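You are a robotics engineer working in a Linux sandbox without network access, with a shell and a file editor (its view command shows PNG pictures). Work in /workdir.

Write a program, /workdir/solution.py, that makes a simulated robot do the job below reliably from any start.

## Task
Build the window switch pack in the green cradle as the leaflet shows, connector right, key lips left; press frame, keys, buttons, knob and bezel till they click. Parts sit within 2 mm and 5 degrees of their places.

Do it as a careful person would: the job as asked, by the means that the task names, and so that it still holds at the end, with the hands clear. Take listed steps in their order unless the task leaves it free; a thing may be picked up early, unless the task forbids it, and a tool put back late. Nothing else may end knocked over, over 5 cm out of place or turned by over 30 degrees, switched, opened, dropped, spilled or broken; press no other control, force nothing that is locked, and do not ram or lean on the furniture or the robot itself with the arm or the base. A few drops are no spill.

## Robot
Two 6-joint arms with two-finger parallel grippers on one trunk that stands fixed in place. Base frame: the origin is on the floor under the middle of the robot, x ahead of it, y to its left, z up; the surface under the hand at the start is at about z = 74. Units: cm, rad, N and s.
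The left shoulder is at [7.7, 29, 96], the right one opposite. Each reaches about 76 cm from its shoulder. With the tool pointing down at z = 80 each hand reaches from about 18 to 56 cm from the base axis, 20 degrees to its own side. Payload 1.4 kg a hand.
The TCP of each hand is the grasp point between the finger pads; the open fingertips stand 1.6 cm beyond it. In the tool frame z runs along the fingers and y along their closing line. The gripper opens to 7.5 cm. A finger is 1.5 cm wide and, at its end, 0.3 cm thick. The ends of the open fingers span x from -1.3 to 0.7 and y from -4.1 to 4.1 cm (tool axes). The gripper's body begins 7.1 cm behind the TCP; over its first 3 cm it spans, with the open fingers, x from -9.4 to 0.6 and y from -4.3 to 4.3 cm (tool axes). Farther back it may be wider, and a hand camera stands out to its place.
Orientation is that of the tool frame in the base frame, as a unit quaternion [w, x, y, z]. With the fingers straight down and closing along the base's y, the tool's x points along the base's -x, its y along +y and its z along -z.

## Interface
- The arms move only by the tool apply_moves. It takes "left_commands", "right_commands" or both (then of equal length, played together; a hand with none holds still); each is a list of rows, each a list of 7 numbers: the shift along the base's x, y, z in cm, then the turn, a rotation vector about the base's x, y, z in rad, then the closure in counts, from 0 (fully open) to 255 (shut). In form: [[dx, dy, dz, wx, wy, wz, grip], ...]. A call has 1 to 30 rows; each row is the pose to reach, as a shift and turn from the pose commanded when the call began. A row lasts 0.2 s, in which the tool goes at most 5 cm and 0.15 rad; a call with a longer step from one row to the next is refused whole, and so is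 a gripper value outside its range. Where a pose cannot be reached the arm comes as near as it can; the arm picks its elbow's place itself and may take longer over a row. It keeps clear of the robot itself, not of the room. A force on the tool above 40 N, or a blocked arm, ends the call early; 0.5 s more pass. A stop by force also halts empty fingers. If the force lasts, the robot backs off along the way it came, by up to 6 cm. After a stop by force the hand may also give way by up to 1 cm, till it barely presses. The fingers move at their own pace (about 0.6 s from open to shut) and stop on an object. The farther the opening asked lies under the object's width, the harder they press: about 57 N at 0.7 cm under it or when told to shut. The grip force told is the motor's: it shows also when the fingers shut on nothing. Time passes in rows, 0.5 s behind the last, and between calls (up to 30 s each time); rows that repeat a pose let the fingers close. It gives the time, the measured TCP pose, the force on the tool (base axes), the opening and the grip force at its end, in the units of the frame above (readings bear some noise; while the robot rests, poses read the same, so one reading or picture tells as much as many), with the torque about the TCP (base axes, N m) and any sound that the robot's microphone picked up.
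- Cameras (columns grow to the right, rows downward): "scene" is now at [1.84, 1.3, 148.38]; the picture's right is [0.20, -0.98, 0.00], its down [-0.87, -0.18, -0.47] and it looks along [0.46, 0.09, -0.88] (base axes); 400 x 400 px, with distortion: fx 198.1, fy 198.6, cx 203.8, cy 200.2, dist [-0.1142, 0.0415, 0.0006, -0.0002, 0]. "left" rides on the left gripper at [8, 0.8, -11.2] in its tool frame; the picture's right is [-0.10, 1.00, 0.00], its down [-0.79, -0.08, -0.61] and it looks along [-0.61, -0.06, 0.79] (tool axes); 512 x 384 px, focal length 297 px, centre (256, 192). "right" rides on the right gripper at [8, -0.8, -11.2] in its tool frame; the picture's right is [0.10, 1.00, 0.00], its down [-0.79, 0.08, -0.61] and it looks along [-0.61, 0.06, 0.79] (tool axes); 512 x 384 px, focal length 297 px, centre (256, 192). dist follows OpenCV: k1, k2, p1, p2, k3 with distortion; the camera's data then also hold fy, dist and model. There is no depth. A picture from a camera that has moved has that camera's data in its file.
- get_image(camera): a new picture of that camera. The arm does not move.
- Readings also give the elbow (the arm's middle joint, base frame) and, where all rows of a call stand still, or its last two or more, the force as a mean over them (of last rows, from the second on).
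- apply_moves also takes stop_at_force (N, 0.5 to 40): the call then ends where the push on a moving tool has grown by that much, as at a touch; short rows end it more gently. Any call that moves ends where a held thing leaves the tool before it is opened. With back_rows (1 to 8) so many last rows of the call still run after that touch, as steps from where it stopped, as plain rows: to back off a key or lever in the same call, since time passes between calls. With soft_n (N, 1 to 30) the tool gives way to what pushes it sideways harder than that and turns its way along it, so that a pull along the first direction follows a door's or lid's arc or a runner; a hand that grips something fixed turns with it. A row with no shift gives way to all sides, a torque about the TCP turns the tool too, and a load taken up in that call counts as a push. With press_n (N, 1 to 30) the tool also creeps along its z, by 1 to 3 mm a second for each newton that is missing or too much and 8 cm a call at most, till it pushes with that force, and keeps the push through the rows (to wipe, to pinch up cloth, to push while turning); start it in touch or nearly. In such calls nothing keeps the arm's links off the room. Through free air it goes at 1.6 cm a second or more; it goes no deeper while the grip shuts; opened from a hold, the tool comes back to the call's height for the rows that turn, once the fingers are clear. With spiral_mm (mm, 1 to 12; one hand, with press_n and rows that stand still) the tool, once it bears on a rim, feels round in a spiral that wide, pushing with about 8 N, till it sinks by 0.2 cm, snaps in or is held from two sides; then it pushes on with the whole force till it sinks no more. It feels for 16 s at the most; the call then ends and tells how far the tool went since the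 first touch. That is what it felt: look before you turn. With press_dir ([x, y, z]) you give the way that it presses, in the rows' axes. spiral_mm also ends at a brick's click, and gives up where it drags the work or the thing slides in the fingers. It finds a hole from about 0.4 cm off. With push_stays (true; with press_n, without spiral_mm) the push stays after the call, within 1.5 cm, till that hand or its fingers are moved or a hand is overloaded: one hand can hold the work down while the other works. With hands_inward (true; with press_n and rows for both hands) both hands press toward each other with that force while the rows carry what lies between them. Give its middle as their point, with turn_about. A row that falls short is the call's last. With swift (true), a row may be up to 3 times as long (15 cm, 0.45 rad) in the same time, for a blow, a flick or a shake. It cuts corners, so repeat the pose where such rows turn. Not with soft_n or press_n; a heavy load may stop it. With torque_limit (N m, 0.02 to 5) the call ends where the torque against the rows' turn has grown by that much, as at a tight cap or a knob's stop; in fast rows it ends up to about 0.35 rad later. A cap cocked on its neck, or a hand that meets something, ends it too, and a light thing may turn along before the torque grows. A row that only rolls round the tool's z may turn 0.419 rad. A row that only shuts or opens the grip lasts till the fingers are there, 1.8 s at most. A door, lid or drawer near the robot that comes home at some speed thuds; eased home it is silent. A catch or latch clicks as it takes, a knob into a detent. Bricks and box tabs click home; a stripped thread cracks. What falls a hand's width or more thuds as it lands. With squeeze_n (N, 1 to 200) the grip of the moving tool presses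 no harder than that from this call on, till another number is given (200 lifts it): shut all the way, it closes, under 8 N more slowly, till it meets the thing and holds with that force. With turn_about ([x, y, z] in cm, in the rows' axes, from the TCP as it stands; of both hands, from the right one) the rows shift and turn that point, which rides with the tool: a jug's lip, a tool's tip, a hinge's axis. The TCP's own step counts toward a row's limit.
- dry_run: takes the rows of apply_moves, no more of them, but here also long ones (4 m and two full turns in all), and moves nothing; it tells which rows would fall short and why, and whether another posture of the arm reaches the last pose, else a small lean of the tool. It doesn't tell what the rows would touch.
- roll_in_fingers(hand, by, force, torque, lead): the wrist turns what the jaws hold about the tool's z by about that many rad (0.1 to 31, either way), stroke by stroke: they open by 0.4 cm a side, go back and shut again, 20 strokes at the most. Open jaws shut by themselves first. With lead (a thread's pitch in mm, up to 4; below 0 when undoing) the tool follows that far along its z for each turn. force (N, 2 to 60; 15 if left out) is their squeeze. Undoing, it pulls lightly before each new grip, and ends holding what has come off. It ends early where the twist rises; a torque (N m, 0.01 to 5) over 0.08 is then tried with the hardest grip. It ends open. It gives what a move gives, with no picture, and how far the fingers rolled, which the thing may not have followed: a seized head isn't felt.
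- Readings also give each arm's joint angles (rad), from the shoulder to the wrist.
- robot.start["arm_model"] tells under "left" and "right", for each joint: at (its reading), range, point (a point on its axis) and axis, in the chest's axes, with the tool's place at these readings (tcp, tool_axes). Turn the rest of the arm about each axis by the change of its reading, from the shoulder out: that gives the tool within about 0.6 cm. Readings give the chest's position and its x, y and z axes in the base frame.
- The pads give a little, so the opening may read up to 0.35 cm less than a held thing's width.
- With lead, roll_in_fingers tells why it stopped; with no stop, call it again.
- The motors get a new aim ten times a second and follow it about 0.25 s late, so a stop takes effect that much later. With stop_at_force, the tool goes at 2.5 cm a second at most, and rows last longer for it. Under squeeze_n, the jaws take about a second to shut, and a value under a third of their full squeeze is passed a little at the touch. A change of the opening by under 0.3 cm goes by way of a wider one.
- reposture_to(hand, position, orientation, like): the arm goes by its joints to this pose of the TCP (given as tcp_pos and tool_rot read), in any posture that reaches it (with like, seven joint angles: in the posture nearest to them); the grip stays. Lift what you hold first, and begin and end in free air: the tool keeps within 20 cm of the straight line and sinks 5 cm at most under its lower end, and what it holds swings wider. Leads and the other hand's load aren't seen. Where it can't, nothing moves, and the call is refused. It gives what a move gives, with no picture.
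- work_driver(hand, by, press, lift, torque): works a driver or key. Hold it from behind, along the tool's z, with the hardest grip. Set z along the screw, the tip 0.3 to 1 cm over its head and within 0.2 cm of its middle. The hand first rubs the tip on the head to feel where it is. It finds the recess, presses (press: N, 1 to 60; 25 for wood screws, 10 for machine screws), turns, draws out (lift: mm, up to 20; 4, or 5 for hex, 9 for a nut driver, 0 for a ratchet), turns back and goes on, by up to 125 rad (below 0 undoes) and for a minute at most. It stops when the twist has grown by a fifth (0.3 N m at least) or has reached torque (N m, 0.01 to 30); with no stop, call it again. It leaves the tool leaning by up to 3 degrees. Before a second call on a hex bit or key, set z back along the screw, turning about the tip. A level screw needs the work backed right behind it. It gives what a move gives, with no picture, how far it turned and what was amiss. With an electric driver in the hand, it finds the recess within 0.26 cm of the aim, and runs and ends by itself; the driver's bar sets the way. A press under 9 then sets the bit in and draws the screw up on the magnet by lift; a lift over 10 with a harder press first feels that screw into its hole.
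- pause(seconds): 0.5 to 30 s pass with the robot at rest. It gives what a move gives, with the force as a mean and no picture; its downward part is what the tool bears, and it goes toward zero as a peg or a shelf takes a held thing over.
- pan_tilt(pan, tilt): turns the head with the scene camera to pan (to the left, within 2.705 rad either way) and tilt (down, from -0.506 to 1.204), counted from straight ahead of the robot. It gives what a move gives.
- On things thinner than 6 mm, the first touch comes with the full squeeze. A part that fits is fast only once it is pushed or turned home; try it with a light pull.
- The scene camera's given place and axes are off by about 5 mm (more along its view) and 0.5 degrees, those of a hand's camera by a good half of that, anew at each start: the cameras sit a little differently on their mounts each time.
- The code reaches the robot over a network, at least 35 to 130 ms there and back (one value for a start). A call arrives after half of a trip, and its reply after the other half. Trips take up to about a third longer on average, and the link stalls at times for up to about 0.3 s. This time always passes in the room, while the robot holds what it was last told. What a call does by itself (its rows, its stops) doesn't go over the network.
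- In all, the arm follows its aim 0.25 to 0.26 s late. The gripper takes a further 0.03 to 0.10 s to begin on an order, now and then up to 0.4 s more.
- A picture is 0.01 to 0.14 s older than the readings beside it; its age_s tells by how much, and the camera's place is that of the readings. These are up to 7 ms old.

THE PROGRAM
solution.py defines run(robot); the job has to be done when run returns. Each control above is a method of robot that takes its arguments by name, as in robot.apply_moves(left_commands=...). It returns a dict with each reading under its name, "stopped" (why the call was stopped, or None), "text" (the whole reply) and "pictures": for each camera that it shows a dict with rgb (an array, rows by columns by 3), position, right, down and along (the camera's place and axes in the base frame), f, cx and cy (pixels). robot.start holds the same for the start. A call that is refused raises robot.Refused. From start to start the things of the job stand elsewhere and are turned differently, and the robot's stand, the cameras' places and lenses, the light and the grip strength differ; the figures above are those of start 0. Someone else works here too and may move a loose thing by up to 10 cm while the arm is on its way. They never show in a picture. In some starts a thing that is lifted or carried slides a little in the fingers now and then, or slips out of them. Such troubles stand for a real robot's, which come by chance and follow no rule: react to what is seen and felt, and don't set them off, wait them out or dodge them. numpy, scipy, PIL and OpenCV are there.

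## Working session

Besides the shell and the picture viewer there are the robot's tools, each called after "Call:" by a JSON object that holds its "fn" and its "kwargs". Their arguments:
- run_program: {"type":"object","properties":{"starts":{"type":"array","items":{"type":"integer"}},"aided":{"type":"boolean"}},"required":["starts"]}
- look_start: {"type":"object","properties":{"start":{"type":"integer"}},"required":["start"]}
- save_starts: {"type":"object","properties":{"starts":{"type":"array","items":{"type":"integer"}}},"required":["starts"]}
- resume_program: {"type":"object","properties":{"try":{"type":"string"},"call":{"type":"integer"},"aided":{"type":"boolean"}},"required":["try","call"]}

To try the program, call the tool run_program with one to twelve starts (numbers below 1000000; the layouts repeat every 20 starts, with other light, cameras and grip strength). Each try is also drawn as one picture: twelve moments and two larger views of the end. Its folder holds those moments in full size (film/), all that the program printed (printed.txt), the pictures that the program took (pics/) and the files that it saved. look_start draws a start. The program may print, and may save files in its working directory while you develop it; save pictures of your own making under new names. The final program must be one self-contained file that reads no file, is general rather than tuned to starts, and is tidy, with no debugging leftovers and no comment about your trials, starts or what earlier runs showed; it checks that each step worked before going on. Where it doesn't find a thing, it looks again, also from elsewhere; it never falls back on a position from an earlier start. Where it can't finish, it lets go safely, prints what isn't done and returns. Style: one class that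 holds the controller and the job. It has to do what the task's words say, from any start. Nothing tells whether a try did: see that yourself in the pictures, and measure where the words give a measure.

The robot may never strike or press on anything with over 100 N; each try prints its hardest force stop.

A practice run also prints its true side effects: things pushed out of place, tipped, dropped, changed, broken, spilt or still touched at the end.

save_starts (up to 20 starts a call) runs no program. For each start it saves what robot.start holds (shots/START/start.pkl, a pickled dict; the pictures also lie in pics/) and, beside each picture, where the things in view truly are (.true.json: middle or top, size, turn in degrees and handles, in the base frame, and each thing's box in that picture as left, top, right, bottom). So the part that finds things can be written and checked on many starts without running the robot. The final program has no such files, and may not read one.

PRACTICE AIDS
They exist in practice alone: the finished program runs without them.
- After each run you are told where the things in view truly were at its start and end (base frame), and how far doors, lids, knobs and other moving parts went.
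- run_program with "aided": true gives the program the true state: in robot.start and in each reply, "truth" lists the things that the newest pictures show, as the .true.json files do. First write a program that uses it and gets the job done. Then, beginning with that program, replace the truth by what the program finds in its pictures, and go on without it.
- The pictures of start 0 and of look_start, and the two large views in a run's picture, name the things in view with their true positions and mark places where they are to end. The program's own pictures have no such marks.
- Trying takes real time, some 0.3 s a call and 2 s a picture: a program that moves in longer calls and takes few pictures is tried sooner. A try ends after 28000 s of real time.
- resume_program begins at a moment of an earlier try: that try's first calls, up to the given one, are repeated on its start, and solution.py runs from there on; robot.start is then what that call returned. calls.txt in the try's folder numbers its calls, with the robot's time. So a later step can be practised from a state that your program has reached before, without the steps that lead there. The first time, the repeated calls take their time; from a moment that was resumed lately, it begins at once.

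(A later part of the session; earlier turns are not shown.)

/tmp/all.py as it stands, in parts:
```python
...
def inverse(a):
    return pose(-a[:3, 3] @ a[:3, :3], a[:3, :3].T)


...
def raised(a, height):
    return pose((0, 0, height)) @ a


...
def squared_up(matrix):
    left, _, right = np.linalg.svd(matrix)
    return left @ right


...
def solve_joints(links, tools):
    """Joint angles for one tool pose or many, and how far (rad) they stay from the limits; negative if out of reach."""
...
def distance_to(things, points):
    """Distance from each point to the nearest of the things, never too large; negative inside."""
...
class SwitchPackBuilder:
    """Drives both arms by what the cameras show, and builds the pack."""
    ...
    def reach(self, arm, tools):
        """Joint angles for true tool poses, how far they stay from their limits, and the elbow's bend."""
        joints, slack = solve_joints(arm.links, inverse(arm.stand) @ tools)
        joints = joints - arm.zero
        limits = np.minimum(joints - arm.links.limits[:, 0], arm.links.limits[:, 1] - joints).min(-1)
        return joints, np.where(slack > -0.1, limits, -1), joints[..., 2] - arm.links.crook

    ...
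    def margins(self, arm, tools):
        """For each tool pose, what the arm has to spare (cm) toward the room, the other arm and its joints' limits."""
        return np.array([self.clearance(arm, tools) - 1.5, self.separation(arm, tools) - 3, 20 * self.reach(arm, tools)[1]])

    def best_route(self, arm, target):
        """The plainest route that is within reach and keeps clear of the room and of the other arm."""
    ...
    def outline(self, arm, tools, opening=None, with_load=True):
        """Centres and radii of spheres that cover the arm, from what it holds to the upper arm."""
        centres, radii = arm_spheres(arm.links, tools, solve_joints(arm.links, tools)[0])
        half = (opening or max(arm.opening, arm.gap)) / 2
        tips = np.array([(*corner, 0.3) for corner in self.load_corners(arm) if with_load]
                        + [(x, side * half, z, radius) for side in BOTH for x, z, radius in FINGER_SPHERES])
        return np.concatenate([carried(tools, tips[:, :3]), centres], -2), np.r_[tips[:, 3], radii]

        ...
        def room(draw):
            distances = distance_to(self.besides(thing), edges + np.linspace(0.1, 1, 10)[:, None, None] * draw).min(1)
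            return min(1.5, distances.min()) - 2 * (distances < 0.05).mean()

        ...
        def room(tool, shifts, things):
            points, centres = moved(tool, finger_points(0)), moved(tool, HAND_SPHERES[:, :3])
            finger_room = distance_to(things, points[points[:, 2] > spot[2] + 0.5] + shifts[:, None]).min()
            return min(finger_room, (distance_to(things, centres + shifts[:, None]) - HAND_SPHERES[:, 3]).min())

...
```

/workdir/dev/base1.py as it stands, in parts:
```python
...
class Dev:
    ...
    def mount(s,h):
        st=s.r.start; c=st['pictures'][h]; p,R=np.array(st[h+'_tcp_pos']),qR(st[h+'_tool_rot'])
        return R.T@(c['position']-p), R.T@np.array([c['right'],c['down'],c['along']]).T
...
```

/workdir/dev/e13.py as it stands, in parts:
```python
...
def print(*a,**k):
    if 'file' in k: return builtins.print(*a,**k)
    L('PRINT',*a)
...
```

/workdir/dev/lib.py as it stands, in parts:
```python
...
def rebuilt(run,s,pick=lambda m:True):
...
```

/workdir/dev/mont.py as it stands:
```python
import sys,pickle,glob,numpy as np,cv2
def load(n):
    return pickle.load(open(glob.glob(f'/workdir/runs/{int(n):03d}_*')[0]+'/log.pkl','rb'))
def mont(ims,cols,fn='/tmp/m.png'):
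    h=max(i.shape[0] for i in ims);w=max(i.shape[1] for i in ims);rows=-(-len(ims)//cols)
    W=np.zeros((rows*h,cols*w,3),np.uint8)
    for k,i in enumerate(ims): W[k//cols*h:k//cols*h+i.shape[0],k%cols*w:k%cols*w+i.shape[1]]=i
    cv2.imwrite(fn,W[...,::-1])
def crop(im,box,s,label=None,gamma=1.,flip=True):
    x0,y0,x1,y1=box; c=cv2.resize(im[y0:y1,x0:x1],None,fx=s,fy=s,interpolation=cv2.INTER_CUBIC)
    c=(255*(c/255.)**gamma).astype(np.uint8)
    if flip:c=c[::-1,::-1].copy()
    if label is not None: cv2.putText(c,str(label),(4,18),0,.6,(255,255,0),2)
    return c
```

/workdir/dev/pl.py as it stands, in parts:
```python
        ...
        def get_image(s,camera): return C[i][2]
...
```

View /workdir/dev/sheet.png

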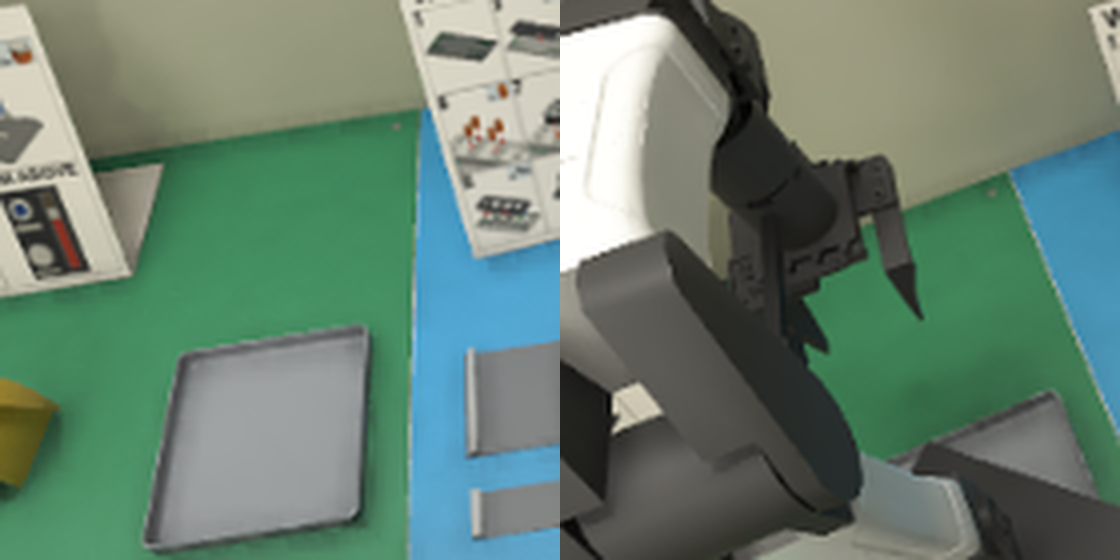

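```bash
cd /workdir/dev; cat > q.py <<'E'
from lib import *
ims=[]
for d in ('044_start327','044_start333'):
    f=sorted(glob.glob(f'/workdir/runs/{d}/film/*.png'))[-1];a=cv2.imread(f);ims.append(cv2.resize(a[135:215,295:385],(540,480),interpolation=cv2.INTER_LANCZOS4))
cv2.imwrite('sheet.png',np.hstack(ims))
def cam(f):
    j=json.load(open('/workdir/runs/'+f));T=np.eye(4);T[:3,:3]=squared_up(np.array([j['right'],j['down'],j['along']]).T);T[:3,3]=j['position'];return T
for b,m,V in rebuilt(42,213,lambda m:m['n']==570):
    a=b.arms[0];M=SwitchPackBuilder(b.robot).arms[0].mount.local
    for f0,f1 in (('044_start333/pics/643_left.json','044_start333/pics/651_left.json'),):
        a.stand=np.eye(4);a.zero=np.zeros(6);a.trim=np.eye(4);a.opening=0;a.gap=1.4
        T0=raised(cam(f0)@inverse(M),1.5);T1=cam(f1)@inverse(M);a.joints=solve_joints(a.links,T0)[0]
        R=b.best_route(a,T1);mg=b.margins(a,R);J,sl,bend=b.reach(a,R)
        for k in range(len(R)):
            c,r=b.outline(a,R[k]);print(k+1,R[k][:3,3].round(1),J[k],round(bend[k],2),mg[:,k].round(1),(distance_to(b.room[1:2],c)-r).min().round(1))
E
python3 q.py
```

```text
1 [65.5  7.1 77.2] [ 0.27  1.4   0.52  0.61  1.02 -0.64] 0.28 [ 3.4 40.3  9.7] 4.9
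2 [65.5  7.1 79.4] [ 0.27  1.35  0.52  0.66  1.02 -0.64] 0.28 [  4.2  40.3 -20. ] 6.0
3 [65.5  7.1 81.7] [ 0.27  1.31  0.52  0.7   1.02 -0.64] 0.28 [  4.2  40.2 -20. ] 7.1
4 [65.5  7.1 83. ] [ 0.27  1.28  0.52  0.73  1.02 -0.64] 0.28 [  4.2  40.2 -20. ] 7.7
5 [65.5  7.1 83.6] [ 0.27  1.27  0.52  0.74  1.02 -0.64] 0.28 [  4.2  40.2 -20. ] 8.0
6 [64.1  8.2 83.6] [ 0.25  1.17  0.71  0.65  1.02 -0.65] 0.47 [ 4.2 40.4 13.5] 8.2
7 [61.2 10.6 83.6] [ 0.23  0.97  1.09  0.49  1.01 -0.69] 0.85 [ 4.2 40.7 19.4] 8.7
8 [58.4 12.9 83.6] [ 0.19  0.83  1.34  0.39  0.99 -0.72] 1.1 [ 4.2 41.  19.1] 9.1
9 [55.5 15.2 83.6] [ 0.16  0.72  1.55  0.33  0.97 -0.77] 1.31 [ 4.2 41.3 18.7] 9.6
10 [52.7 17.6 83.6] [ 0.11  0.61  1.73  0.28  0.95 -0.81] 1.49 [ 4.2 41.6 18.3] 10.0
11 [49.8 19.9 83.6] [ 0.06  0.52  1.88  0.25  0.92 -0.87] 1.64 [ 4.2 41.9 17.8] 10.9
12 [48.1 21.3 83.6] [ 0.03  0.47  1.96  0.24  0.91 -0.91] 1.72 [ 4.2 42.1 17.5] 11.3
13 [47.4 21.9 83.6] [ 0.01  0.44  2.    0.24  0.9  -0.93] 1.76 [ 4.2 42.2 17.3] 11.4
14 [47.4 21.9 83. ] [ 0.01  0.46  2.    0.22  0.9  -0.93] 1.76 [ 4.2 42.2 17.3] 11.1
15 [47.4 21.9 81.8] [ 0.01  0.49  2.02  0.17  0.9  -0.93] 1.78 [ 4.2 42.2 17.3] 10.5
16 [47.4 21.9 80.6] [ 0.01  0.52  2.03  0.13  0.9  -0.93] 1.79 [ 4.2 42.2 17.3] 10.0
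17 [47.4 21.9 79.3] [ 0.01  0.55  2.04  0.09  0.9  -0.93] 1.8 [ 4.2 42.3 17.3] 9.4
18 [47.4 21.9 78.1] [ 0.01  0.59  2.05  0.04  0.9  -0.93] 1.81 [ 4.2 42.3 17.3] 8.8
19 [47.4 21.9 77.4] [ 0.01  0.61  2.05  0.02  0.9  -0.93] 1.81 [ 4.2 42.3 17.3] 8.4
20 [47.4 21.9 77.1] [ 0.01  0.62  2.05  0.01  0.9  -0.93] 1.81 [ 4.2 42.3 17.3] 8.3
```

View /workdir/dev/sheet.png

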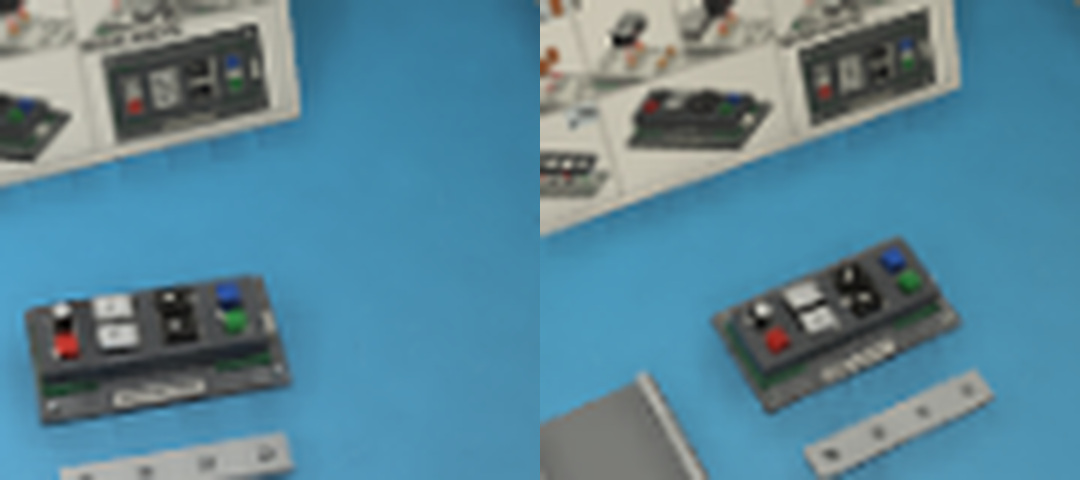

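```bash
cd /workdir; cmp solution.py dev/bak/sol43.py && cat > solution.py <<'E'
def run(robot):
    print({k: v for k, v in robot.start.items() if k.startswith(("left", "right_tcp", "stopped", "time"))})
    robot.get_image(camera="left")
    robot.get_image(camera="scene")
E
```

```text
(no output)
```

Call:
{"fn": "resume_program", "kwargs": {"try": "044_start333", "call": 593}}

```text
start 333: the program ran to its end; ended at 1114 s after 2 calls; force stops 0; side effects: wp blue is still touched; picture: runs/045_start333/film.png
truly, at the start (base frame, cm): dark grey housing middle [44.4, 26.0, 74.9], turned -47.0 degrees; green circuit board middle [36.7, 23.4, 75.4], turned -49.0 degrees; silicone key pad middle [31.9, 18.0, 75.5], turned -47.0 degrees; orange pusher middle [37.4, 0.6, 75.0], turned -66.0 degrees; orange pusher middle [49.7, 28.2, 75.0], turned 74.0 degrees; white guide frame middle [23.5, 11.2, 75.7], turned -45.0 degrees; silver window key middle [62.6, 1.1, 74.9], turned -59.0 degrees; silver window key middle [55.6, -12.6, 74.9], turned -45.0 degrees; black window key middle [56.2, -6.2, 74.9], turned -45.0 degrees; red push button middle [41.3, 13.2, 74.7], turned 73.0 degrees; blue push button middle [64.6, 6.5, 74.7], turned -149.0 degrees; black mirror knob middle [40.1, -3.8, 75.0], turned -24.0 degrees; grey trim bezel middle [71.2, -13.7, 74.7], turned 11.0 degrees; grey tray middle [13.7, 38.4, 75.1], turned -45.0 degrees; leaflet middle [71.2, 25.3, 87.3], turned -47.0 degrees; door middle [19.2, -82.9, 99.9], turned to 0.0 degrees (shut 0.0, open 100.0)
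truly, at the end (base frame, cm): dark grey housing middle [50.4, 7.6, 75.7], turned -45.0 degrees; white guide frame middle [49.9, 8.1, 76.7], turned -45.0 degrees; silver window key middle [47.5, 8.9, 77.5], turned -45.0 degrees; silver window key middle [49.2, 10.6, 77.5], turned -44.0 degrees; black window key middle [50.4, 5.9, 77.5], turned -45.0 degrees; black window key middle [52.1, 7.6, 77.5], turned -45.0 degrees; red push button middle [44.9, 11.4, 77.5], turned -45.0 degrees; blue push button middle [49.6, 17.7, 80.0], turned -135.0 degrees; green push button middle [53.2, 3.2, 77.5], turned -45.0 degrees; black mirror knob middle [46.6, 13.1, 77.7], turned -76.0 degrees; grey trim bezel middle [71.2, -13.7, 74.7], turned 11.0 degrees; leaflet middle [71.2, 25.3, 87.3], turned -47.0 degrees; door middle [19.2, -82.9, 99.9], turned to 0.0 degrees (shut 0.0, open 100.0); grey tray middle [13.7, 38.4, 75.1], turned -45.0 degrees
truly, parts that move: door turns from 0 (shut) to 100 (open) degrees: 0 at the start, 0 to 0 on the way, 0 at the end
{'stopped': 'stopped in row 18 (left hand): the arm was blocked; the commanded pose is now the measured one', 'time': 1113.4, 'left_tcp_pos': [51.45, 18.82, 81.91], 'left_tool_rot': [0.342, 0.375, 0.848, -0.152], 'left_ft_force': [-2.6, -0.6, -0.1], 'left_torque': [-0.04, -0.02, 0.0], 'left_finger_gap': 1.29, 'left_grip_force': 51.5, 'left_joint angles': [0.124, 0.555, 0.0, 1.918, 0.038, 1.103, -0.553], 'left_elbow': [21.8, 28.01, 118.41], 'right_tcp_pos': [21.2, -42.42, 100.95], "left joints allow a turn about the tool's z of": [1.396, -2.618], 'stopped in row 18 (left hand)': 'the arm was blocked; the commanded pose is now the measured one'}
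```

```bash
cd /workdir; cp dev/bak/sol43.py solution.py; cmp solution.py runs/044_start333/solution.py && echo restored; ls -d runs/* | tail -2; ls $(ls -d runs/* | tail -1)/pics | tail -6
```

```text
restored
runs/044_start339
runs/045_start333
650_left.json
650_left.png
651_scene.json
651_scene.png
```

```bash
cd /workdir && cmp solution.py dev/bak/sol43.py && echo same_as_sol43 && cmp solution.py runs/044_start333/solution.py && echo same_as_run044 && python3 -m py_compile solution.py && echo compiles && wc solution.py && grep -nE "open\(|np\.load|pickle|imwrite|truth|\.save\(" solution.py | head
```

```text
same_as_sol43
same_as_run044
compiles
  2557  17844 146958 solution.py
```

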